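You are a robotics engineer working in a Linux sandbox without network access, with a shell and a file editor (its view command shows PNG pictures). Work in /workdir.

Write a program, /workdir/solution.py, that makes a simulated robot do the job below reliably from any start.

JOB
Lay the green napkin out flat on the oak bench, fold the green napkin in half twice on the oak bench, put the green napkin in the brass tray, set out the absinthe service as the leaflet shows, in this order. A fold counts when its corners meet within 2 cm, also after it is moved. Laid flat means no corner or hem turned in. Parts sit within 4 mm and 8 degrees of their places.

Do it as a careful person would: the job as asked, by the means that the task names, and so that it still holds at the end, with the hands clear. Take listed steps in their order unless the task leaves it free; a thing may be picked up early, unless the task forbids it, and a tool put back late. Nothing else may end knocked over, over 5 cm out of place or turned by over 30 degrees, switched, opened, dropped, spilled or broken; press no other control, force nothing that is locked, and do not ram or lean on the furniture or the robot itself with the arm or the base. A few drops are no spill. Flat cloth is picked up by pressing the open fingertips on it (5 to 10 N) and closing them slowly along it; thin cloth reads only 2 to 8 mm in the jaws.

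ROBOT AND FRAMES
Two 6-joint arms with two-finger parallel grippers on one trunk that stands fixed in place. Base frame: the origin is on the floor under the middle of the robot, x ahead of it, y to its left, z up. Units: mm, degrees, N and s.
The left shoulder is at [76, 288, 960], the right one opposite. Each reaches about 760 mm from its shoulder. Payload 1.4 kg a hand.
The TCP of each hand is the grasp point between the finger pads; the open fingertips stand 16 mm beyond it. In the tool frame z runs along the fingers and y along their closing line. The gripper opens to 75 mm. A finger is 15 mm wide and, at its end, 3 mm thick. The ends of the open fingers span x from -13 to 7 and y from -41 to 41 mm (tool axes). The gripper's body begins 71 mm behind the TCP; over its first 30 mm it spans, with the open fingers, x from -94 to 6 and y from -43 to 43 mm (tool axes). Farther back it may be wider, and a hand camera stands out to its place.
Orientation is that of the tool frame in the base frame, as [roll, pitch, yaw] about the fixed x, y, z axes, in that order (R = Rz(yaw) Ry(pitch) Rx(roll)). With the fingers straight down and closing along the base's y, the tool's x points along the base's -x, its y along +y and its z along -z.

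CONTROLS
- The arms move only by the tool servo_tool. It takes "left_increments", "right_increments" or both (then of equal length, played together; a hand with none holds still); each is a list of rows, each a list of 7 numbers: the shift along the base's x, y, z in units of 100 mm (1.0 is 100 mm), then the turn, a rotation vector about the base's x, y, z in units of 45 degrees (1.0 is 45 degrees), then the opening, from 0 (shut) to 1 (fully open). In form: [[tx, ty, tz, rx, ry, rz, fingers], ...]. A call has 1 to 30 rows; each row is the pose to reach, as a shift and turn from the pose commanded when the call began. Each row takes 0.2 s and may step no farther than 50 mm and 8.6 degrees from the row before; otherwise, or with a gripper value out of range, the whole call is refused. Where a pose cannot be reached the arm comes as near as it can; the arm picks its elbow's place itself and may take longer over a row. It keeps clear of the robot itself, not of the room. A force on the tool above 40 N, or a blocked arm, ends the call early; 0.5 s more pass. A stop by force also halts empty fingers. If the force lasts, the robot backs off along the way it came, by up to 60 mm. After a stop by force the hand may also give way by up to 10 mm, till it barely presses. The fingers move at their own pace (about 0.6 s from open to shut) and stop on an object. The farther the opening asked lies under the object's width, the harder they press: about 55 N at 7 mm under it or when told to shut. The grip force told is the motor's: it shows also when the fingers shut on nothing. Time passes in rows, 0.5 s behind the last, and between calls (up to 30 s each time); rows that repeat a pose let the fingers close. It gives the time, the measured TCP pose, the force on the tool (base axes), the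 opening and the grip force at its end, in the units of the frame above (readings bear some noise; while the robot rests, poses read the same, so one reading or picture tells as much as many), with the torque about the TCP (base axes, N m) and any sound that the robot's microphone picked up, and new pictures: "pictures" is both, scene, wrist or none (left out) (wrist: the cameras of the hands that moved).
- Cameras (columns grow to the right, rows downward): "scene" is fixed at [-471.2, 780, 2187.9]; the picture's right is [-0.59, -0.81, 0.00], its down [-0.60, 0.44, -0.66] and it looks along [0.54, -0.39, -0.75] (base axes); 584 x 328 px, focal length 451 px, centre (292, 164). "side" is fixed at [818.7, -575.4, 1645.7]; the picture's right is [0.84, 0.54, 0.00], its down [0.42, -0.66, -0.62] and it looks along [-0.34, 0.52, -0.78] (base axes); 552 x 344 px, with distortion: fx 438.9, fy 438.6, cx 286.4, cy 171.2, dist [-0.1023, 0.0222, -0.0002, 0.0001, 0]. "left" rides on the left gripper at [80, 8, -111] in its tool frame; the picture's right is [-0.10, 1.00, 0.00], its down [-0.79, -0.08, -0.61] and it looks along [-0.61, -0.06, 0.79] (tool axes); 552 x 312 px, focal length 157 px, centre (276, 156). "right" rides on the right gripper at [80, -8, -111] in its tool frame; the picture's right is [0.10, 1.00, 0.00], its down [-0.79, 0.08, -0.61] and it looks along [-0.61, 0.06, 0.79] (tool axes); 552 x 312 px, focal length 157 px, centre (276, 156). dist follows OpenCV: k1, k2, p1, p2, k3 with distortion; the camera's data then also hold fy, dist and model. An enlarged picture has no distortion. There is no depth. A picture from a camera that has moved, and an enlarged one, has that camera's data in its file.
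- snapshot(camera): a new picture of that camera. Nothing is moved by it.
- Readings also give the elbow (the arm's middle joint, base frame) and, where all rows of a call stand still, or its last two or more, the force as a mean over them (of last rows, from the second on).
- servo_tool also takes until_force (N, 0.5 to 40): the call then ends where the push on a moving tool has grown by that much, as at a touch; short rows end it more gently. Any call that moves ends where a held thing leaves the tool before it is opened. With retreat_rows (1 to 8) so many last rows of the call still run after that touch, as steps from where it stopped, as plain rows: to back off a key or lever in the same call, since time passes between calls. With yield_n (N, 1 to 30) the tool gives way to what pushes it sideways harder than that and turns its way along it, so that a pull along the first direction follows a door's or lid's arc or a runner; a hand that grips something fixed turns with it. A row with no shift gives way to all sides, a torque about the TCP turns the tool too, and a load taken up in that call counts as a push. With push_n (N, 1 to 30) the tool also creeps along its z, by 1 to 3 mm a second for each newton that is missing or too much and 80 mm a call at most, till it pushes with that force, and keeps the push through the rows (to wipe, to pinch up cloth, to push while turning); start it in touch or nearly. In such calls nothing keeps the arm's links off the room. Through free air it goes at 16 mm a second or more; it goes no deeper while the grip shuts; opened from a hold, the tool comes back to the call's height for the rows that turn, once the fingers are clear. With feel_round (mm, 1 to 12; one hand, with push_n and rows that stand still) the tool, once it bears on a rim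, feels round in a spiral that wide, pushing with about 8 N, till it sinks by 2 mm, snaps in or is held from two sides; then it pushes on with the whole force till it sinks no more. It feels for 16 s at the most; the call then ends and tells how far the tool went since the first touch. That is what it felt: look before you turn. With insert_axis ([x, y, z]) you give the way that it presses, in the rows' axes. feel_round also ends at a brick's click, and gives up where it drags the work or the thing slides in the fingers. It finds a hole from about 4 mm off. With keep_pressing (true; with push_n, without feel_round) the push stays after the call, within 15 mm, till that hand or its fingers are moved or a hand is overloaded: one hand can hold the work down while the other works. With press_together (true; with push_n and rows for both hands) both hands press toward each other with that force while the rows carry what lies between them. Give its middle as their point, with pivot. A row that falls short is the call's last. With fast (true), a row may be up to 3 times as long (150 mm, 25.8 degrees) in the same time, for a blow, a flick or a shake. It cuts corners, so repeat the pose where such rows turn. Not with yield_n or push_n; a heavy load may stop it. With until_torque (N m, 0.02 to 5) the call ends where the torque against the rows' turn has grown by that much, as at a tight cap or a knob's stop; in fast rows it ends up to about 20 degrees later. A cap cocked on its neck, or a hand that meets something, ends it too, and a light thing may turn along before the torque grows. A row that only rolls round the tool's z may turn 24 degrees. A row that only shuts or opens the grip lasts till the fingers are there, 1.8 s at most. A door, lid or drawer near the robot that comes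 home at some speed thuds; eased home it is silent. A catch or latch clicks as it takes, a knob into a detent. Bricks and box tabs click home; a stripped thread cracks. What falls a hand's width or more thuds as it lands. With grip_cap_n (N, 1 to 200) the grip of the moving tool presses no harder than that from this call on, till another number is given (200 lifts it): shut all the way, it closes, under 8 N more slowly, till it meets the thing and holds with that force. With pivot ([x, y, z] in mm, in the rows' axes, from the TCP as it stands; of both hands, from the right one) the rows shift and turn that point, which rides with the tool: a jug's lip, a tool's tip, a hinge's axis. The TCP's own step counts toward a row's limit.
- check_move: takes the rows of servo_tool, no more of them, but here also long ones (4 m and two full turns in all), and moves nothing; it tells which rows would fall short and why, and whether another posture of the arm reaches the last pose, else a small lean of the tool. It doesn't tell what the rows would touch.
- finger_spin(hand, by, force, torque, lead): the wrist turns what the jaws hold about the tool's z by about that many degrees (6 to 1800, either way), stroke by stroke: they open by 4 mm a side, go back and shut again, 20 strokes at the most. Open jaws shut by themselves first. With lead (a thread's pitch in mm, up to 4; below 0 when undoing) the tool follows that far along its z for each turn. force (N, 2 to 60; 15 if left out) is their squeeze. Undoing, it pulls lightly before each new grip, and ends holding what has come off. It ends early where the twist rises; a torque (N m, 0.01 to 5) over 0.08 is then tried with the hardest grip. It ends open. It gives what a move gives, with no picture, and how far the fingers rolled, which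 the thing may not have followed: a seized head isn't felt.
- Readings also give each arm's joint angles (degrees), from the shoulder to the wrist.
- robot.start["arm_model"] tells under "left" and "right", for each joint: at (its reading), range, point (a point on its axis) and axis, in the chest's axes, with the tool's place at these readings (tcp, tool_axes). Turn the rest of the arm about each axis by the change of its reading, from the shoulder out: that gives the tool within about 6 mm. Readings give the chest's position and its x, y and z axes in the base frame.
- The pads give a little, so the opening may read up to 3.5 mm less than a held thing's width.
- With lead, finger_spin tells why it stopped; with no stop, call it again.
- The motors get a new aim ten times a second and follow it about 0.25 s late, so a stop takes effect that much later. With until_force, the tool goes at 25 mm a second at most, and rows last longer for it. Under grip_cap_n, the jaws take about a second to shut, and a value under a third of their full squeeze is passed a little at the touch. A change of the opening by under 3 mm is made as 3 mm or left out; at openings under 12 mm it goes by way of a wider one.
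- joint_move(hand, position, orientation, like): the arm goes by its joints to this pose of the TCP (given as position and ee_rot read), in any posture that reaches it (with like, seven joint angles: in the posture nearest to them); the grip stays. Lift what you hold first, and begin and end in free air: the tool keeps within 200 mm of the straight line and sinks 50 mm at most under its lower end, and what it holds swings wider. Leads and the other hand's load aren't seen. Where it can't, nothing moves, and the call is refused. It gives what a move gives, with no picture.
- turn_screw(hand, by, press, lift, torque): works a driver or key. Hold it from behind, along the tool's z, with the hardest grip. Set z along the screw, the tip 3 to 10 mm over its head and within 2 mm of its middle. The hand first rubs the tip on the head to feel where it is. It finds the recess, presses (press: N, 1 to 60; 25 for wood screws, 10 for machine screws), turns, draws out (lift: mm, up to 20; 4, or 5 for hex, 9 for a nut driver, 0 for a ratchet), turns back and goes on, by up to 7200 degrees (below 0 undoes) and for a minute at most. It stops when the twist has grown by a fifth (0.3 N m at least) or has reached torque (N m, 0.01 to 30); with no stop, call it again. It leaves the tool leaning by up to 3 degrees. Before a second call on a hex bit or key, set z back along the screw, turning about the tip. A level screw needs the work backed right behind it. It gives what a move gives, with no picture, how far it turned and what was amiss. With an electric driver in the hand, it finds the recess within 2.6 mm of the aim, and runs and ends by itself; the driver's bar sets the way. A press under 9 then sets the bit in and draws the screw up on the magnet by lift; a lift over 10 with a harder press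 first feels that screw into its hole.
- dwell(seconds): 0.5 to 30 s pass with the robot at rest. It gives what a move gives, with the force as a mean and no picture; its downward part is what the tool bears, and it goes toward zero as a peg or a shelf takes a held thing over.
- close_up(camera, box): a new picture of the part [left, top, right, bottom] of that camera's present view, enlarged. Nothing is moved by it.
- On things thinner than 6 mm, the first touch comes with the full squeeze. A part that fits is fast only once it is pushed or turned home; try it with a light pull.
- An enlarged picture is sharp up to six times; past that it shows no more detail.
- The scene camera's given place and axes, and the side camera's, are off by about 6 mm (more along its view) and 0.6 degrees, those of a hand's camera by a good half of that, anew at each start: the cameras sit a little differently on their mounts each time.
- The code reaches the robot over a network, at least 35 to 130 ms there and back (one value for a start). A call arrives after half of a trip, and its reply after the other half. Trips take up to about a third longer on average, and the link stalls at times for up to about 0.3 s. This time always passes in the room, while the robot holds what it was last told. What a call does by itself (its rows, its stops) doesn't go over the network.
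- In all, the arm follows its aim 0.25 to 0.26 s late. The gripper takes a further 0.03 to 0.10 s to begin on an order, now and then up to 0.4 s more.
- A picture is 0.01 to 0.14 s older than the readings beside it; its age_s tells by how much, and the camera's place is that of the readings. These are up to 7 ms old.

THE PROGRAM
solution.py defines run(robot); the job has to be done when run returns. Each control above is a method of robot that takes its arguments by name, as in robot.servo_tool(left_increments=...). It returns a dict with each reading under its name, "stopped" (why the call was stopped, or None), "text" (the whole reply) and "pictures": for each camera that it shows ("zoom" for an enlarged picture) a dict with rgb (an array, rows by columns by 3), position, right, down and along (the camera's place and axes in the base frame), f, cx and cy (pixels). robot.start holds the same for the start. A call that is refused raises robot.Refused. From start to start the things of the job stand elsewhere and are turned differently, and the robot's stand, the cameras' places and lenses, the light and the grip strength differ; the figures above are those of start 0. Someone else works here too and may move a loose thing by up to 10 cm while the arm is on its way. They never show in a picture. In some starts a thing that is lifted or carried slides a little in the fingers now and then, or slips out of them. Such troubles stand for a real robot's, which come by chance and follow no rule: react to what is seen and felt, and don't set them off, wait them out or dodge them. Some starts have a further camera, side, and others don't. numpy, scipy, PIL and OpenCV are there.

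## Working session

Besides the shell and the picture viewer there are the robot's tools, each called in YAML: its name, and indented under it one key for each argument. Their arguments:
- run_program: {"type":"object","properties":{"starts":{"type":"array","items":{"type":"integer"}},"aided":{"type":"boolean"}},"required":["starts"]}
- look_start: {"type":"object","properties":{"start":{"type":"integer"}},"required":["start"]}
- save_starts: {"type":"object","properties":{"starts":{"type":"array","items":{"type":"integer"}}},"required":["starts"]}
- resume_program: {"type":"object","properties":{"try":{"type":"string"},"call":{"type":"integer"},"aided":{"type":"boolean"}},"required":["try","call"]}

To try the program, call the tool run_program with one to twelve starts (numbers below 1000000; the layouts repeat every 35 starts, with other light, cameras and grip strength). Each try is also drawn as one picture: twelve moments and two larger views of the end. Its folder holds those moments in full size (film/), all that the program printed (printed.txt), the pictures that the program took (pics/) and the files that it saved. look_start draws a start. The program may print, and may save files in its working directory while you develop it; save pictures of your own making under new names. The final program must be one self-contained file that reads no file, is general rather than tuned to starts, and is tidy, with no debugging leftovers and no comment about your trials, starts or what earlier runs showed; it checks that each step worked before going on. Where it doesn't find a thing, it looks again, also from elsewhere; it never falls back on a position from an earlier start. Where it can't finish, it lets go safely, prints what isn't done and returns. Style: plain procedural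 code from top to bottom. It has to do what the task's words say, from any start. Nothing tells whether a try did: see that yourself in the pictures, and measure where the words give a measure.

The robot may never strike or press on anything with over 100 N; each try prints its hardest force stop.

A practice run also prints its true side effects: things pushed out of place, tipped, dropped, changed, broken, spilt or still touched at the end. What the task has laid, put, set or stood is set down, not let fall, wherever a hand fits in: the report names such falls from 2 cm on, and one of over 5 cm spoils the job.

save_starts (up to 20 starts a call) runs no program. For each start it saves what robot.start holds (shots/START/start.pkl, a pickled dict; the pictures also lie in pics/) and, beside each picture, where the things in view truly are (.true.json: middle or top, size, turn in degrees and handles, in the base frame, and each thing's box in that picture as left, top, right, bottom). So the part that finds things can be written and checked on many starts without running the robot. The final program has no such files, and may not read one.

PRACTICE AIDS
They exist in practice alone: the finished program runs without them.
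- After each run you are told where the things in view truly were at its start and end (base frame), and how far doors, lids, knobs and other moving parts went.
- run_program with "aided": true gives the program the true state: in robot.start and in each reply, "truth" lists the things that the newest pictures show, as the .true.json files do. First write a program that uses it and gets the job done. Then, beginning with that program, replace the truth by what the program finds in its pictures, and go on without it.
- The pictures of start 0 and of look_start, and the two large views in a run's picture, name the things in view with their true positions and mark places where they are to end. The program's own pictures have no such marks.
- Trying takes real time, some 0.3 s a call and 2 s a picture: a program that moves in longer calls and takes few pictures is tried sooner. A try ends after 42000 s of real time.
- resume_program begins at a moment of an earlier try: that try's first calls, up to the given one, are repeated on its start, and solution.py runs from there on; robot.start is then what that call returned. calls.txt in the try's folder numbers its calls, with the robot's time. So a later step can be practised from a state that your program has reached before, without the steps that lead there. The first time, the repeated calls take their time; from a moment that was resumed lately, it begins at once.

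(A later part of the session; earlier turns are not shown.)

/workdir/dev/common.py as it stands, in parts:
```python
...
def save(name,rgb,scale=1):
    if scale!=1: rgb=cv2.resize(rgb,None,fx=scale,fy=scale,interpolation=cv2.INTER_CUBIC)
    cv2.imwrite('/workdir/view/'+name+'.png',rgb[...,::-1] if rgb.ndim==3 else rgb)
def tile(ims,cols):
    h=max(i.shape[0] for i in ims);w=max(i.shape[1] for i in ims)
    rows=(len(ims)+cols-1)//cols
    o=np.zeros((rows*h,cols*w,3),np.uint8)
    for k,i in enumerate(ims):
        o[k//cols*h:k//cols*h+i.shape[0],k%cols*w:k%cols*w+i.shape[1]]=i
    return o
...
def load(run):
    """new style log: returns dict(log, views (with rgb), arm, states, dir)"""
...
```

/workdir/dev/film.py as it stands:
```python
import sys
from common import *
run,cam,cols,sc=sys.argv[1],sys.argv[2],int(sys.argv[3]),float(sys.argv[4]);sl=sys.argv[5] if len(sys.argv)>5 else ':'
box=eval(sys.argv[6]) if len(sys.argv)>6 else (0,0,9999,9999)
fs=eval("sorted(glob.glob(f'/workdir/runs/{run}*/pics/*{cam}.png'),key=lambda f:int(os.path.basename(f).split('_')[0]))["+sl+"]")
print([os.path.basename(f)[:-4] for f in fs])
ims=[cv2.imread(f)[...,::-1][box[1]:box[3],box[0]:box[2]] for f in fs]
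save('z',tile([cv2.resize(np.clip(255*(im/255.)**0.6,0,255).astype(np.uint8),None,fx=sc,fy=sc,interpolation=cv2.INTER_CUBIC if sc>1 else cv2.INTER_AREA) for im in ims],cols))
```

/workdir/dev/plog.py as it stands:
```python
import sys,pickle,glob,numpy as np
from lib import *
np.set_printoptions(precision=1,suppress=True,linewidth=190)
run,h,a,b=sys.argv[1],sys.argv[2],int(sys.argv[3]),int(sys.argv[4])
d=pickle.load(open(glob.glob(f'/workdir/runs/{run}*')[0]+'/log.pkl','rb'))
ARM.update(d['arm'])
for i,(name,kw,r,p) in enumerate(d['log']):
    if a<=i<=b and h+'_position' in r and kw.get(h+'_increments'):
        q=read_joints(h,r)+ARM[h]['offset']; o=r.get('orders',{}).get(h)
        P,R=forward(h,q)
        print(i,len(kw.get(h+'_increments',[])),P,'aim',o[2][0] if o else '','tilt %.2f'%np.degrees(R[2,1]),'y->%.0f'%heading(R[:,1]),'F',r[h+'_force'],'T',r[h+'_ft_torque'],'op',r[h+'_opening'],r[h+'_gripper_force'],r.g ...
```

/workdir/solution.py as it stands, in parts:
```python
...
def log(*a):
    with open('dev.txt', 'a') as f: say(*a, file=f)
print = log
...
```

```bash
cd /workdir/dev; python3 plog.py 075_start35 left 194 224; python3 plog.py 075_start35 right 194 224|cut -c1-150; python3 film.py 075_start35 side 5 1.15 '1:' '(130,40,430,290)'
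```

```text
196 4 [401.2 278.  823. ] aim [397.  278.8 821. ] tilt 0.88 y->2 F [-0.8, -0.2, 1.2] T [0.0, 0.07, 0.06] op 32.8 0.1 
197 7 [401.8 270.1 767.3] aim [398.7 273.3 766. ] tilt 0.79 y->2 F [0.5, 0.1, 0.7] T [0.01, 0.02, -0.05] op 32.8 0.1 
198 8 [402.4 273.4 755.6] aim [398.7 273.3 754. ] tilt 0.67 y->3 F [0.3, -0.8, 0.2] T [0.03, 0.02, -0.01] op 32.8 0.0 
201 6 [401.2 271.4 752.6] aim [398.7 273.3 751. ] tilt 0.69 y->2 F [-0.2, -0.8, 7.8] T [-0.02, 0.13, 0.02] op 32.5 0.0 
202 7 [399.3 273.4 752.2] aim [398.7 273.3 751. ] tilt 0.16 y->2 F [0.3, -0.3, 8.7] T [-0.02, -0.02, 0.06] op 14.3 3.2 
203 6 [403.4 272.4 757.5] aim [398.7 273.3 753. ] tilt 0.80 y->2 F [-0.3, -1.8, -0.9] T [-0.01, -0.04, 0.02] op 13.7 0.1 
204 6 [399.5 275.7 756.8] aim [398.7 273.3 755. ] tilt 0.21 y->3 F [0.9, -0.7, -0.4] T [-0.01, 0.0, 0.04] op 13.7 0.1 
205 4 [398.8 276.2 756.7] aim [398.7 273.3 755. ] tilt 0.13 y->2 F [1.2, -0.4, -0.6] T [-0.06, -0.04, 0.03] op 0.0 15.3 
206 4 [398.8 276.2 756.7] aim [398.7 273.3 755. ] tilt 0.13 y->2 F [1.7, -0.2, -0.5] T [0.0, -0.01, 0.02] op 0.0 16.0 
207 4 [398.8 276.2 756.7] aim [398.7 273.3 755. ] tilt 0.13 y->2 F [1.3, -0.5, -1.1] T [-0.03, -0.01, -0.01] op 0.0 16.0 
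208 6 [402.3 270.5 766.4] aim [398.7 273.3 763. ] tilt 0.63 y->3 F [0.5, 0.5, -1.8] T [0.02, -0.01, -0.01] op 0.0 16.4 
210 4 [403.3 270.1 767.5] aim [398.7 273.3 763. ] tilt 0.89 y->3 F [-0.7, 0.5, -1.6] T [0.02, -0.04, -0.01] op 43.7 0.0 
211 6 [401.1 274.9 768.3] aim [398.7 273.3 766. ] tilt 0.71 y->3 F [0.9, -0.3, -2.2] T [-0.03, -0.03, 0.02] op 43.7 0.0 
212 8 [400.6 273.5 755. ] aim [398.7 273.3 754. ] tilt 0.39 y->3 F [-0.3, -0.7, 0.5] T [0.0, 0.01, 0.03] op 43.7 0.1 
215 6 [400.7 273.9 752.6] aim [398.7 273.3 751. ] tilt 0.59 y->3 F [-0.5, -0.9, 7.1] T [0.0, 0.12, 0.05] op 43.7 0.1 
216 9 [400.6 271.6 752.9] aim [398.7 273.3 751. ] tilt 0.18 y->2 F [-2.2, 0.8, 4.7] T [-0.04, -0.02, -0.01] op 14.7 0.9 
217 6 [399.1 273.8 754.6] aim [398.7 273.3 753. ] tilt 0.14 y->3 F [1.3, -1.5, -1.0] T [-0.03, 0.0, 0.03] op 14.5 0.1 
218 6 [403.  272.  759.3] aim [398.7 273.3 755. ] tilt 1.02 y->2 F [0.0, 0.2, -0.9] T [-0.04, -0.02, 0.02] op 14.5 0.0 
219 4 [403.1 272.4 759.8] aim [398.7 273.3 755. ] tilt 0.89 y->2 F [0.0, 0.7, -0.2] T [-0.01, -0.01, 0.04] op 2.1 21.7 
220 4 [403.1 272.4 759.8] aim [398.7 273.3 755. ] tilt 0.89 y->2 F [-0.4, 0.1, 1.0] T [0.0, -0.01, 0.02] op 2.1 21.8 
221 4 [403.1 272.4 759.9] aim [398.7 273.3 755. ] tilt 0.90 y->2 F [-0.8, 0.2, 0.2] T [-0.05, -0.01, -0.02] op 2.1 21.4 
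222 6 [402.5 272.7 765.8] aim [398.7 273.3 763. ] tilt 0.82 y->2 F [1.3, -0.2, -1.3] T [-0.02, -0.03, 0.03] op 2.1 21.8 
224 30 [308.5 284.5 912.7] aim [233.1 148.9 763. ] tilt 2.10 y->61 F [2.5, -0.4, 0.7] T [0.03, 0.05, -0.02] op 2.1 21.3 
196 4 [410.  -58.  819.1] aim [411.2 -55.2 821.9] tilt -0.45 y->-178 F [1.1, 0.7, 1.0] T [-0.02, 0.02, 0.03] op 33.2 0.1 
197 7 [411.2 -66.6 765.1] aim [413.2 -63.5 766.9] tilt -0.19 y->-177 F [-0.1, 0.6, 1.1] T [-0.04, 0.0, -0.02] op 33.2 0.0 
198 8 [411.5 -66.4 757.2] aim [413.2 -63.5 754.9] tilt -0.24 y->-178 F [0.4, -0.1, 4.3] T [0.05, 0.01, 0.03] op 33.2 0.3 
199 6 [416.7 -62.  765.8] aim [415.6 -61.2 766.9] tilt -0.73 y->-178 F [-2.7, -1.6, 0.6] T [0.0, -0.01, 0.03] op 33.2 0.1 
200 8 [414.9 -63.6 757.3] aim [415.6 -61.2 754.9] tilt -0.43 y->-178 F [1.2, 1.5, 7.1] T [0.05, 0.12, 0.03] op 33.2 0.0 
201 6 [414.6 -63.1 756.6] aim [415.6 -61.2 751.9] tilt 0.07 y->-178 F [-3.7, -1.8, 8.1] T [0.03, -0.03, -0.03] op 33.2 0.0 
202 7 [415.4 -62.4 756.6] aim [415.6 -61.2 751.9] tilt -0.10 y->-178 F [-1.4, -0.3, 10.1] T [0.04, 0.03, -0.01] op 14.1 1.4 
203 6 [415.9 -62.7 757.5] aim [415.6 -61.2 753.9] tilt -0.29 y->-178 F [-1.7, -0.6, 5.6] T [0.06, -0.02, 0.02] op 14.1 1.4 
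204 6 [415.8 -62.8 757.8] aim [415.6 -61.2 755.9] tilt -0.27 y->-178 F [-1.1, 0.6, 4.6] T [0.03, -0.01, -0.02] op 13.9 0.9 
205 4 [415.9 -63.2 757.8] aim [415.6 -61.2 755.9] tilt -0.12 y->-178 F [-1.4, -1.0, 2.1] T [0.01, -0.05, -0.02] op 2.1 7.6 
206 4 [416.  -62.9 757.9] aim [415.6 -61.2 755.9] tilt -0.22 y->-178 F [-2.1, -1.9, 2.3] T [-0.02, -0.01, -0.03] op 1.9 20.2 
207 4 [415.8 -63.1 757.8] aim [415.6 -61.2 755.9] tilt -0.13 y->-178 F [-3.0, -1.4, 2.4] T [0.03, -0.03, 0.01] op 1.7 54.4 
208 6 [419.2 -60.1 767.7] aim [415.6 -61.2 763.9] tilt -1.17 y->-178 F [-0.1, 1.1, -1.5] T [-0.02, 0.0, 0.03] op 1.7 54.3 
210 4 [418.8 -60.1 767.7] aim [415.6 -61.2 763.9] tilt -1.05 y->-178 F [-0.1, 0.7, -1.4] T [0.02, -0.02, 0.05] op 44.3 0.0 
211 6 [409.3 -68.3 765. ] aim [413.2 -63.5 766.9] tilt 0.23 y->-178 F [1.5, 2.2, -0.9] T [0.0, -0.02, 0.03] op 44.3 0.0 
212 8 [409.6 -67.9 757.3] aim [413.2 -63.5 754.9] tilt 0.12 y->-178 F [-0.9, 0.1, 3.6] T [0.01, -0.05, -0.05] op 44.3 0.1 
213 6 [418.7 -60.6 767.6] aim [416.9 -60.2 766.9] tilt -0.83 y->-178 F [-3.3, -1.8, 0.0] T [-0.05, -0.03, -0.02] op 44.3 0.1 
214 8 [415.9 -62.9 757.3] aim [416.9 -60.2 754.9] tilt -0.25 y->-178 F [0.5, 0.3, 7.2] T [0.0, 0.02, -0.02] op 44.3 0.1 
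215 6 [415.5 -61.9 756.5] aim [416.9 -60.2 751.9] tilt 0.18 y->-178 F [-2.9, -1.7, 8.6] T [0.06, -0.18, -0.04] op 44.3 0.0 
216 9 [417.5 -60.7 756.5] aim [416.9 -60.2 751.9] tilt -0.23 y->-178 F [-1.9, -2.2, 10.0] T [0.05, 0.02, 0.0] op 13.9 1.2 
217 6 [418.3 -61.  757.6] aim [416.9 -60.2 753.9] tilt -0.44 y->-178 F [-1.6, -1.0, 6.5] T [0.07, -0.02, 0.0] op 13.9 0.9 
218 6 [417.9 -61.6 757.9] aim [416.9 -60.2 755.9] tilt -0.28 y->-178 F [-1.3, -2.1, 3.3] T [0.06, 0.01, 0.02] op 13.7 1.2 
219 4 [417.5 -61.3 757.8] aim [416.9 -60.2 755.9] tilt -0.25 y->-178 F [-1.0, -1.0, 3.4] T [-0.03, -0.03, 0.04] op 2.3 7.2 
220 4 [417.4 -61.5 757.7] aim [416.9 -60.2 755.9] tilt -0.17 y->-178 F [-1.8, -1.4, 2.5] T [-0.01, -0.01, 0.0] op 2.3 21.5 
221 4 [417.5 -61.3 757.8] aim [416.9 -60.2 755.9] tilt -0.25 y->-178 F [-1.1, -0.9, 2.3] T [0.0, -0.02, -0.01] op 2.1 54.7 
222 6 [419.2 -59.6 764.5] aim [416.9 -60.2 763.9] tilt -0.66 y->-178 F [0.3, 0.8, -0.5] T [-0.01, 0.0, 0.01] op 2.1 54.8 
224 30 [603.5 125.8 917.2] aim [528.6  -8.2 763. ] tilt -42.42 y->-107 F [1.4, 1.9, -0.5] T [0.01, 0.05, -0.03] op 2.1 54.9 
['115_side', '118_side', '145_side', '149_side', '188_side', '191_side', '204_side', '229_side', '244_side', '259_side', '266_side', '308_side', '321_side', '338_side', '340_side', '342_side', '345_side', '350_side', '353_side', '357_side', '374_side']
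```

View /workdir/view/z.png

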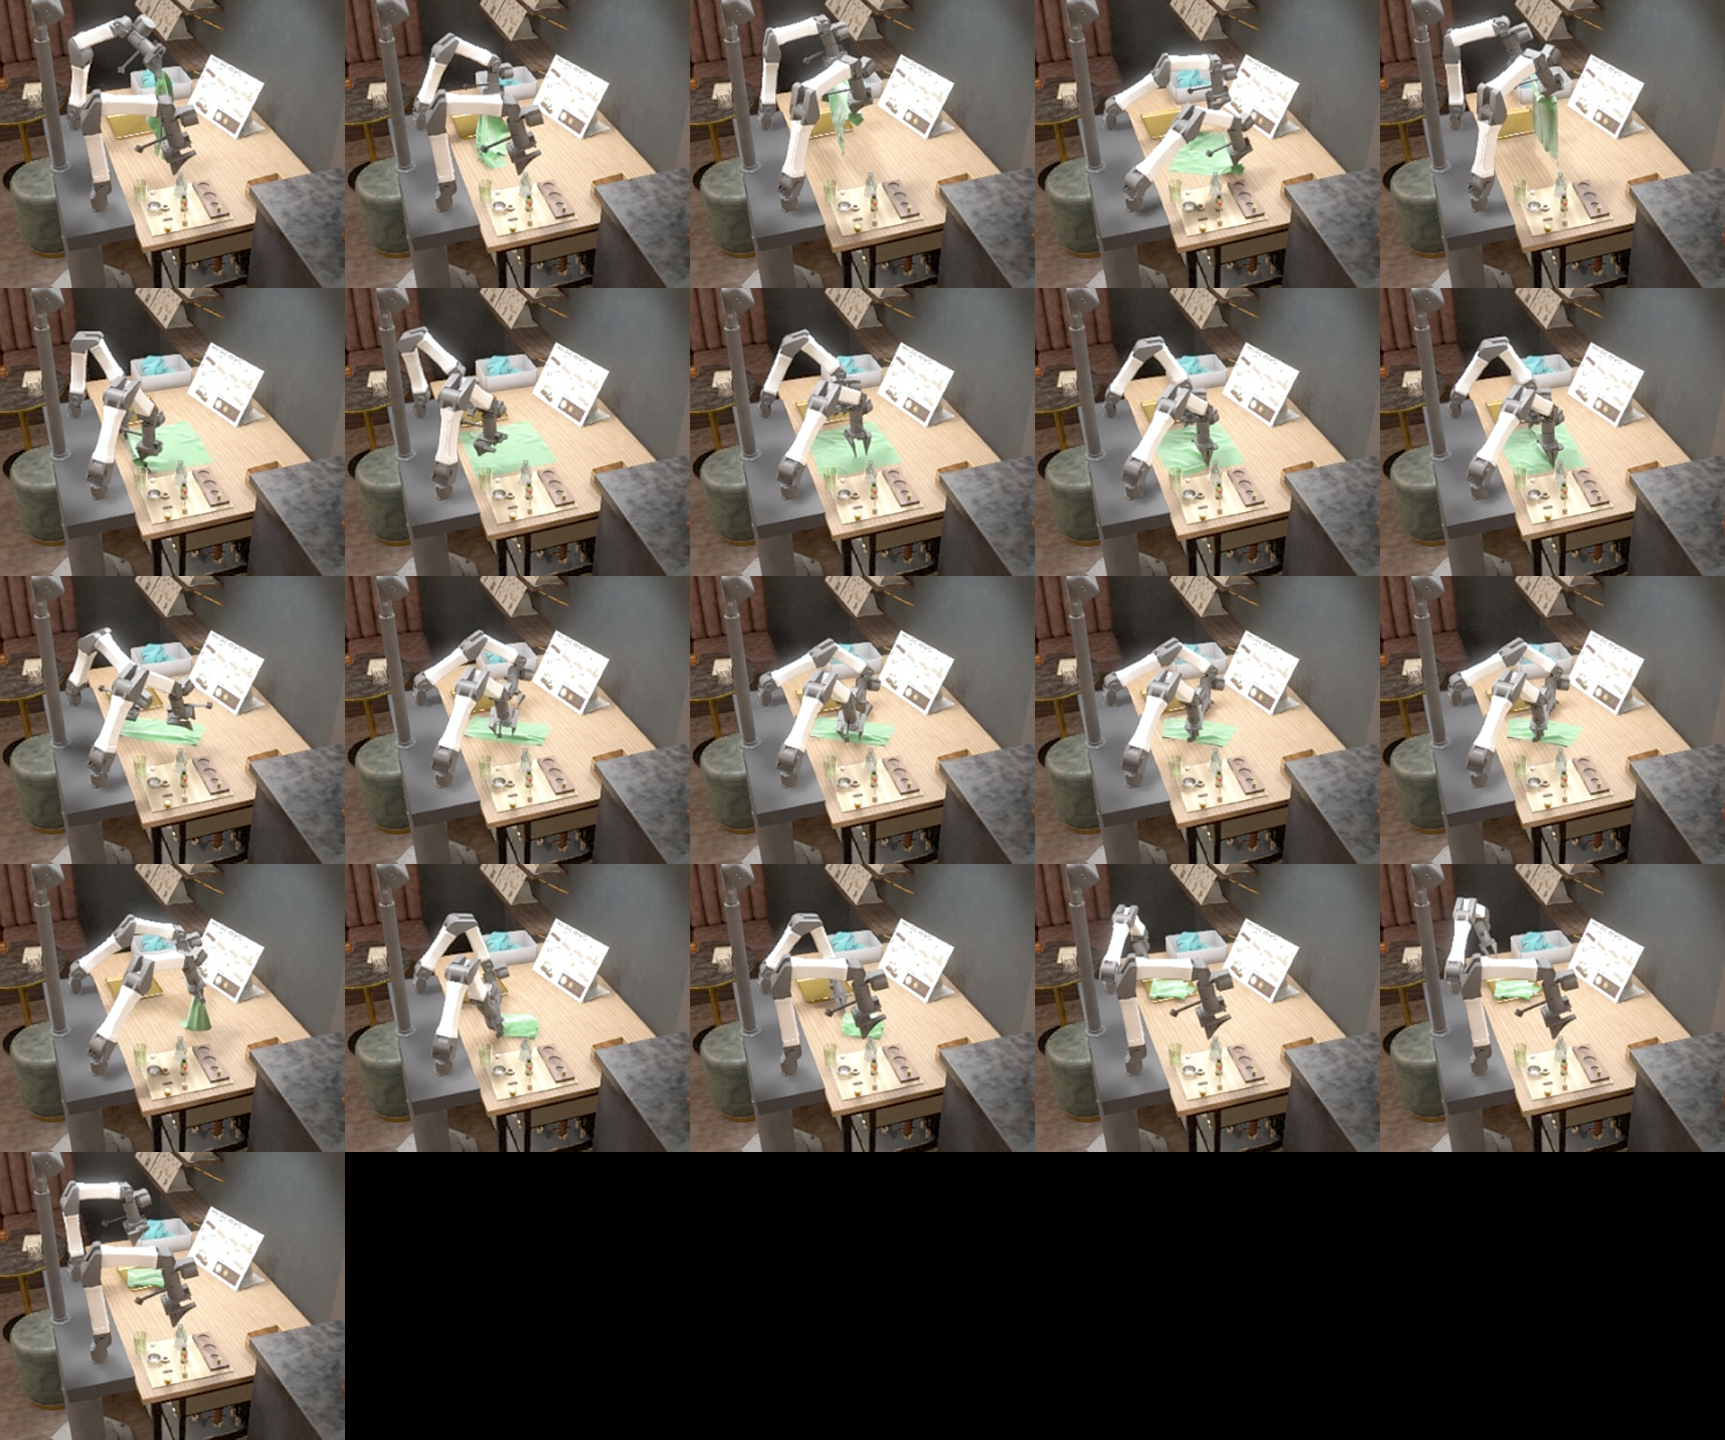

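```bash
cd /workdir/dev; python3 - <<'E'
import pickle
for run in ('075_start35','072_start0'):
    d=pickle.load(open(f'/workdir/runs/{run}/log.pkl','rb'))
    print(run)
    for i,(name,kw,r,p) in enumerate(d['log']):
        if 'grip_cap_n' in kw: print(i,[k[0] for k in kw if 'incr' in k],kw['grip_cap_n'],'L',r['left_opening'],r['left_gripper_force'],'R',r['right_opening'],r['right_gripper_force'], round(r['t'],1))
d=pickle.load(open(f'/workdir/runs/075_start35/log.pkl','rb'))
print(d['log'][205][2]['text']); print(d['log'][205][1])
E
cat ../runs/072_start0/printed.txt | cut -c1-200 | tail -42; sed -n '/^def main/,$p' ../runs/072_start0/solution.py
```

```text
075_start35
87 ['l'] 6 L 2.1 7.8 R 75.0 0.0 212.4
88 ['l'] 20 L 2.1 22.8 R 75.0 0.0 213.8
89 ['l'] 200 L 1.9 55.4 R 75.0 0.1 215.3
110 ['r'] 6 L 1.9 55.2 R 1.9 8.5 267.8
111 ['r'] 20 L 1.9 55.2 R 1.9 22.7 269.3
112 ['r'] 200 L 1.9 54.5 R 1.7 55.1 270.7
137 ['l'] 6 L 0.0 42.8 R 1.7 55.0 328.8
138 ['l'] 20 L 0.0 42.5 R 1.7 55.2 330.2
139 ['l'] 200 L 0.0 42.5 R 1.7 55.2 331.6
148 ['l'] 6 L 2.1 7.2 R 1.7 55.3 355.0
149 ['l'] 20 L 1.9 21.0 R 1.7 55.3 356.5
150 ['l'] 200 L 1.9 55.0 R 1.7 54.8 357.9
205 ['l', 'r'] 6 L 0.0 15.3 R 2.1 7.6 478.9
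206 ['l', 'r'] 20 L 0.0 16.0 R 1.9 20.2 480.3
207 ['l', 'r'] 200 L 0.0 16.0 R 1.7 54.4 481.8
219 ['l', 'r'] 6 L 2.1 21.7 R 2.3 7.2 504.5
220 ['l', 'r'] 20 L 2.1 21.8 R 2.3 21.5 505.9
221 ['l', 'r'] 200 L 2.1 21.4 R 2.1 54.7 507.3
293 ['l', 'r'] 6 L 1.9 20.2 R 2.5 8.8 670.7
294 ['l', 'r'] 20 L 1.9 20.8 R 2.3 20.5 672.1
295 ['l', 'r'] 200 L 1.9 20.5 R 1.9 55.1 673.6
072_start0
12 ['l', 'r'] 6 L 2.2 8.3 R 2.0 7.3 421.2
13 ['l', 'r'] 20 L 2.2 21.3 R 1.8 21.3 422.6
14 ['l', 'r'] 200 L 1.8 54.4 R 1.5 54.6 423.9
26 ['l', 'r'] 6 L 2.2 31.2 R 2.4 7.2 442.3
27 ['l', 'r'] 20 L 2.2 31.0 R 2.2 21.3 443.7
28 ['l', 'r'] 200 L 2.2 30.9 R 2.2 55.2 445.1
101 ['l', 'r'] 6 L 3.3 8.5 R 10.1 29.3 588.2
102 ['l', 'r'] 20 L 3.3 20.6 R 10.1 28.8 589.5
103 ['l', 'r'] 200 L 2.9 55.0 R 8.4 43.8 590.9
t: 478.9
left_position: [395.5, 271.0, 754.7]
left_ee_rot: [179.2, -0.4, 97.6]
left_force: [1.2, -0.4, -0.6]
left_mean force: [1.41, -0.65, -0.17]
left_ft_torque: [-0.06, -0.04, 0.03]
left_opening: 0.0
left_gripper_force: 15.3
left_joint angles: [12.3, 35.0, 0.0, 114.8, 29.6, 90.6, -70.1]
left_elbow: [227.0, 263.0, 1175.9]
right_position: [410.8, -74.1, 751.1]
right_ee_rot: [177.2, -4.8, -90.9]
right_force: [-1.4, -1.0, 2.1]
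right_mean force: [-1.69, -1.03, 2.64]
right_ft_torque: [0.01, -0.05, -0.02]
right_opening: 2.1
right_gripper_force: 7.6
right_joint angles: [38.2, 57.0, 0.0, 74.5, 53.7, 91.9, -50.7]
right_elbow: [249.8, -151.0, 1104.0]
left joints allow a turn about the tool's z of: [40.0, -200.0]
right joints allow a turn about the tool's z of: [170.0, -60.0]
chest position: [0.1, 0.2, 960.0]
chest axes: [[1.0, 0.0, 0.0], [0.0, 1.0, 0.0], [0.0, 0.0, 1.0]]
stops so far: 1
{'left_increments': [[0.0, 0.0, 0.0, 0.0, 0.0, 0.0, 0.0], [0.0, 0.0, 0.0, 0.0, 0.0, 0.0, 0.0], [0.0, 0.0, 0.0, 0.0, 0.0, 0.0, 0.0], [0.0, 0.0, 0.0, 0.0, 0.0, 0.0, 0.0]], 'right_increments': [[0.0, 0.0, 0.0, 0.0, 0.0, 0.0, 0.0], [0.0, 0.0, 0.0, 0.0, 0.0, 0.0, 0.0], [0.0, 0.0, 0.0, 0.0, 0.0, 0.0, 0.0], [0.0, 0.0, 0.0, 0.0, 0.0, 0.0, 0.0]], 'grip_cap_n': 6}
pinched #182 [[229, 290, 736], [240, -83, 736], [579, -73, 738], [572, 295, 736]] 0.91 762.0
== mark pinched call 182 t=425.7 real 71
   moved [ 15.  19. -13. -12.] [1.8, 1.5]
   land {'left': array([-0.48,  0.91,  0.  ]), 'right': array([1.52, 0.44, 0.  ])}
pinched #196 [[244, 291, 736], [253, -82, 736], [562, -76, 738], [555, 295, 736]] 0.83 772.0
== mark pinched call 196 t=446.8 real 138
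   moved [ 30.  32. -30. -29.] [2.2, 2.2]
   carry cost 9.3
hang #201 [[313, 308, 761], [647, 144, 763], [662, 160, 776], [325, 306, 763]] 0.12 947.0
== mark hang call 201 t=455.1 real 168
   carry cost 20.7
down #203 [[305, 300, 736], [634, 120, 736], [634, 122, 739], [307, 298, 737]] 0.48 774.0
== mark down call 203 t=460.0 real 188
strip #207 [[305, 300, 736], [634, 120, 736], [634, 122, 740], [307, 298, 737]] 0.51 745.0
   sides [  3. 375.   4. 371.] diag [374. 372.] h [0. 0. 4. 1.]
== mark strip call 227 t=516.9 real 245
left lean 37 body->62 cam->-118 q=[-3. 71. 61. 69. 59. 52.] right lean 24 body->-118 cam->-118 q=[ 47.  49.  90.  18.  84. -13.] 8.945433292246321
   centred left [186.8 188.2] 16.6
   centred right [192.  186.5] -0.2
== mark sharp call 246 t=555.5 real 332
   centred left [187.  188.3] 11.2
   centred right [191.3 186.5] 7.3
before #249 [[305, 300, 736], [634, 120, 736], [634, 122, 740], [307, 298, 737]] 0.51 745.0
   land {'left': array([-0.21, -0.25,  0.  ]), 'right': array([ 0.85, -1.05,  0.  ])}
pre #257 [[319, 295, 736], [619, 133, 736], [619, 134, 740], [321, 293, 737]] 0.47 757.0
== mark pre call 257 t=570.1 real 392
   moved [ 15. -19. -19.  15.] [2. 4. 4. 2.] [72.6, 72.8]
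   land {'left': array([1.01, 0.12, 0.  ]), 'right': array([ 0.01, -0.02,  0.  ])}
!! call 263 stopped in row 13 (right hand): the held thing left the tool; the commanded pose is now the measured one []
pinched #271 [[351, 286, 736], [600, 146, 737], [597, 153, 739], [352, 283, 737]] 0.4 783.0
== mark pinched call 271 t=592.7 real 559
   moved [ 47. -42. -47.  47.] [ 9.  7. 10.  8.] [2.9, 8.4]
   carry cost 0.2
hang #275 [[593, 150, 753], [599, 151, 738], [613, 158, 754], [593, 147, 756]] 0.05 931.0
== mark hang call 275 t=598.8 real 598
   carry cost 0.3
down #279 [[539, 165, 736], [545, 164, 736], [548, 175, 749], [533, 166, 736]] 0.23 789.0
spread 22 horiz 17
== mark down call 279 t=604.8 real 640
quarter #285 [[540, 164, 736], [545, 164, 736], [549, 175, 749], [533, 166, 736]] 0.27 753.0
spread 22 horiz 18
== mark quarter call 285 t=611.1 real 662
def main(robot):
    restore(robot, '048_start0', 166); V = variant()
    c = np.array([k['tip'] if isinstance(k, dict) else k for k in JOB['cs']]); c = c[np.argsort([heading(p - c.mean(0)) for p in c])]
    mid = np.array([415, 130, 736.])
    assert fold(c, 90, 1, mid, 152, 1)
    corners(nap('strip')); JOB['shape'] = survey(mid, 200); mark('strip')
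    fold2(V)
```

```bash
cd /workdir/dev; python3 plog.py 075_start35 left 272 297 | cut -c1-170| sed 's/T \[.*\] op/op/'; python3 plog.py 075_start35 right 272 297|sed 's/T \[.*\] op/op/'; sed -n '/^def fold2/,/^def main/p' ../runs/072_start0/solution.py | head -60
```

```text
272 8 [470.2 212.1 774.5] aim [466.9 213.9 768.2] tilt -0.15 y->154 F [-2.8, -0.1, 2.3] op 75.0 0.0 
273 8 [473.9 215.  773.3] aim [466.9 213.9 756.2] tilt -0.02 y->155 F [-2.3, -0.9, 5.1] op 75.0 0.2 
274 6 [470.3 215.6 777.1] aim [463.2 213.7 768.2] tilt -0.73 y->154 F [3.2, 0.0, -0.7] op 75.0 0.1 
275 8 [470.2 212.8 771.7] aim [463.2 213.7 756.2] tilt 0.19 y->154 F [-3.4, 0.7, 6.7] op 75.0 0.1 
276 6 [471.3 217.3 765.7] aim [463.2 213.7 753.2] tilt 0.76 y->155 F [0.9, -4.4, 17.3] op 74.8 0.1 
277 10 [462.4 222.1 762.3] aim [463.2 213.7 753.2] tilt 4.24 y->154 F [-1.1, -1.7, 18.8] op 41.8 0.5 
278 6 [464.2 220.3 770. ] aim [463.2 213.7 755.2] tilt 2.79 y->155 F [0.3, 0.3, 8.0] op 41.8 1.1 
279 6 [469.8 210.3 768.5] aim [463.2 213.7 757.2] tilt -1.00 y->154 F [3.0, 1.0, -0.8] op 41.8 0.1 
280 4 [471.  208.2 769.9] aim [463.2 213.7 757.2] tilt -1.55 y->154 F [1.6, 0.2, -0.7] op 72.7 0.1 
282 8 [472.7 217.5 833.2] aim [466.9 213.9 823.2] tilt -0.70 y->154 F [0.7, -0.3, -1.4] op 72.7 0.0 
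285 8 [470.2 210.1 774. ] aim [466.5 212.7 768.2] tilt -0.16 y->154 F [0.8, -0.5, 0.4] op 72.7 0.1 
286 8 [474.8 211.8 771.3] aim [466.5 212.7 756.2] tilt -0.49 y->155 F [-0.9, -0.6, 5.1] op 72.7 0.0 
287 6 [468.9 217.1 777.8] aim [461.9 213.9 768.2] tilt -0.62 y->154 F [3.0, -0.2, -0.9] op 72.7 0.1 
288 8 [469.2 213.  773. ] aim [461.9 213.9 756.2] tilt 0.07 y->154 F [-3.7, 0.6, 6.0] op 72.9 0.3 
289 6 [467.2 215.7 762.1] aim [461.9 213.9 753.2] tilt 1.81 y->153 F [1.3, -3.4, 16.3] op 72.5 0.1 
290 15 [464.3 218.7 753. ] aim [461.9 213.9 753.2] tilt -0.06 y->154 F [-0.6, 1.0, 11.2] op 14.7 1.2 
291 6 [464.7 213.6 760.8] aim [461.9 213.9 755.2] tilt -0.10 y->154 F [2.1, 0.3, -0.8] op 14.5 0.1 
292 6 [467.2 215.5 764.4] aim [461.9 213.9 757.2] tilt -0.45 y->154 F [1.9, 0.0, -1.1] op 14.5 0.1 
293 4 [467.8 215.8 765.3] aim [461.9 213.9 757.2] tilt -0.55 y->155 F [1.1, 1.0, 0.1] op 1.9 20.2 
294 4 [467.8 215.8 765.3] aim [461.9 213.9 757.2] tilt -0.55 y->155 F [1.1, 0.1, -0.4] op 1.9 20.8 
295 4 [467.8 215.8 765.3] aim [461.9 213.9 757.2] tilt -0.55 y->155 F [0.8, -0.7, 0.4] op 1.9 20.5 
296 6 [469.1 211.7 772. ] aim [461.9 213.9 765.2] tilt -1.50 y->154 F [0.5, 0.3, -1.1] op 1.9 20.5 
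272 8 [392.8  63.9 766.6] aim [393.   63.9 766.7] tilt -0.40 y->154 F [-0.7, 0.3, 1.2] op 74.3 0.0 
273 8 [393.9  66.6 760.1] aim [393.   63.9 754.7] tilt -0.10 y->154 F [-1.0, 0.7, 3.8] op 71.4 0.1 
274 6 [395.   61.9 765.9] aim [394.6  63.3 766.7] tilt -0.27 y->154 F [0.1, -0.7, -0.9] op 71.4 0.2 
275 8 [395.6  64.7 760.1] aim [394.6  63.3 754.7] tilt -0.20 y->154 F [-0.2, -0.4, 3.5] op 71.4 0.2 
276 6 [395.8  62.9 758. ] aim [394.6  63.3 751.7] tilt -0.21 y->154 F [-1.8, -1.3, 13.5] op 71.4 0.1 
277 10 [396.9  65.4 758. ] aim [394.6  63.3 751.7] tilt -0.12 y->154 F [-3.7, -1.9, 17.1] op 41.2 1.4 
278 6 [397.8  66.4 759.9] aim [394.6  63.3 753.7] tilt -0.08 y->154 F [-1.7, -2.6, 7.3] op 41.2 0.2 
279 6 [398.   66.3 760.2] aim [394.6  63.3 755.7] tilt -0.16 y->154 F [-1.8, -2.1, 4.8] op 40.9 0.2 
280 4 [400.   65.6 760.8] aim [394.6  63.3 755.7] tilt -0.72 y->154 F [-0.3, -1.2, 1.1] op 73.1 0.0 
282 8 [390.7  64.9 820.7] aim [393.   63.9 821.7] tilt -0.06 y->154 F [0.5, -0.2, -1.0] op 73.1 0.1 
285 8 [388.1  62.  764.4] aim [389.4  63.5 766.7] tilt -0.44 y->154 F [0.4, -1.0, 0.6] op 73.1 0.1 
286 8 [389.1  66.  759.6] aim [389.4  63.5 754.7] tilt -0.29 y->154 F [-0.5, -0.6, 3.1] op 73.1 0.0 
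289 6 [391.1  63.  757.2] aim [389.4  63.5 751.7] tilt -0.22 y->154 F [-3.3, -1.7, 14.5] op 72.9 0.0 
290 15 [400.4  65.  757.4] aim [389.4  63.5 751.7] tilt -1.97 y->154 F [-1.7, -2.4, 14.1] op 13.9 0.8 
291 6 [394.1  65.  761.1] aim [389.4  63.5 753.7] tilt -1.13 y->154 F [3.4, 0.9, 1.9] op 13.9 0.1 
292 6 [393.1  65.6 759.8] aim [389.4  63.5 755.7] tilt -0.78 y->154 F [-0.5, -1.8, 1.6] op 13.9 0.1 
293 4 [392.7  66.  759.8] aim [389.4  63.5 755.7] tilt -0.71 y->154 F [-1.0, -1.1, 2.4] op 2.5 8.8 
294 4 [392.6  66.  759.9] aim [389.4  63.5 755.7] tilt -0.67 y->154 F [-1.7, -1.2, 1.2] op 2.3 20.5 
295 4 [392.3  66.3 760.3] aim [389.4  63.5 755.7] tilt -0.59 y->154 F [-1.2, -0.8, 1.1] op 1.9 55.1 
296 6 [390.   65.1 764. ] aim [389.4  63.5 763.7] tilt -0.30 y->154 F [0.3, -0.1, -0.9] op 1.9 54.5 
def fold2(V):
    c = four_corners(JOB['shape']); inside = dict(left=V['il'], right=V['ir']); width = V['w']
    spots = crease_ends(c, 60, inside); across = unit(spots["left"] - spots["right"]); hd = heading(across)
    axes = dict(left=pointing(hd, -V['lean']), right=pointing(hd, V['rlean']))
    print(*[desc(h, at_height(spots[h], 751), axes[h]) for h in axes], clearance({h: (touching(spots[h], axes[h], width), axes[h]) for h in SIDE}))
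    travel({hand: (touching(spots[hand], axes[hand], width) + 70 * Z, axes[hand]) for hand in SIDE}, grip=width)
    spots = {hand: centred(hand, spots[hand], -side * across, inside[hand]) for hand, side in SIDE.items()}
    if V.get('sharpen'):
        sharpen("right", spots["right"], axes["right"])
        glide({"right": (touching(spots["right"], axes["right"], width) + 70 * Z, axes["right"])}, grip=width); mark('sharp')
        spots = {hand: centred(hand, spots[hand], -side * across, inside[hand]) for hand, side in SIDE.items()}
    t0 = nap('before')
    def report(tag):
        t = nap(tag); mark(tag); print('   moved', ((t - t0) @ np.cross(across, Z)).round(), ((t - t0) @ across).round(), [ARM[h]['opening'] for h in SIDE])
        for h in SIDE: look(h, near(h, 60))
    poses = {hand: (touching(spots[hand], axes[hand], width), axes[hand]) for hand in SIDE}
    if V.get('pre'):
        set_down(poses, V['f']); work_fingers({hand: 0 * Z for hand in poses}, V['pre']); raise_by(poses, 2, push=0 * Z, free=False); raise_by(poses, 6, free=False)
        set_fingers(list(SIDE), width); report('pre')
    gather(poses, V['f']); report('pinched')
    crease = V.get('crease', 80); stops = lay2(spots, axes, (370 - 2 * width + V.get('pre', width)) / 2, np.array([385, 100, 0.]), crease, V['tilt'])
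    carry(stops[:3], 20); nap('hang'); mark('hang')
    for h in SIDE: look(h, near(h, 60))
    carry(stops[3:], 15); print(spread(nap('down'))); mark('down')
    for h in SIDE: look(h, near(h, 60))
    set_fingers(list(SIDE), 30)
    shift({hand: 20 * Z + 45 * side * along(crease) for hand, side in SIDE.items()}, 12, free=False)
    raise_by(SIDE, 60); print(spread(nap('quarter'))); mark('quarter')
    for h in SIDE: look(h)
def main(robot):
```

```bash
cd /workdir/dev; rm -f ../view/z.png; python3 - <<'E'
from common import *
fs=sorted(glob.glob('/workdir/runs/075_start35/o*.png'))[1:]+sorted(glob.glob('/workdir/runs/075_start37/o*.png'))[2:]+sorted(glob.glob('/workdir/runs/075_start36/o*.png'))[2:11]
print([f[-20:] for f in fs])
save('z',tile([cv2.imread(f)[...,::-1] for f in fs],5),0.85)
E
```

```text
['75_start35/o0078.png', '75_start35/o0102.png', '75_start35/o0129.png', '75_start35/o0191.png', '75_start35/o0250.png', '75_start37/o0109.png', '75_start36/o0094.png', '75_start36/o0120.png', '75_start36/o0171.png', '75_start36/o0195.png', '75_start36/o0227.png', '75_start36/o0287.png', '75_start36/o0351.png', '75_start36/o0386.png', '75_start36/o0413.png']
```

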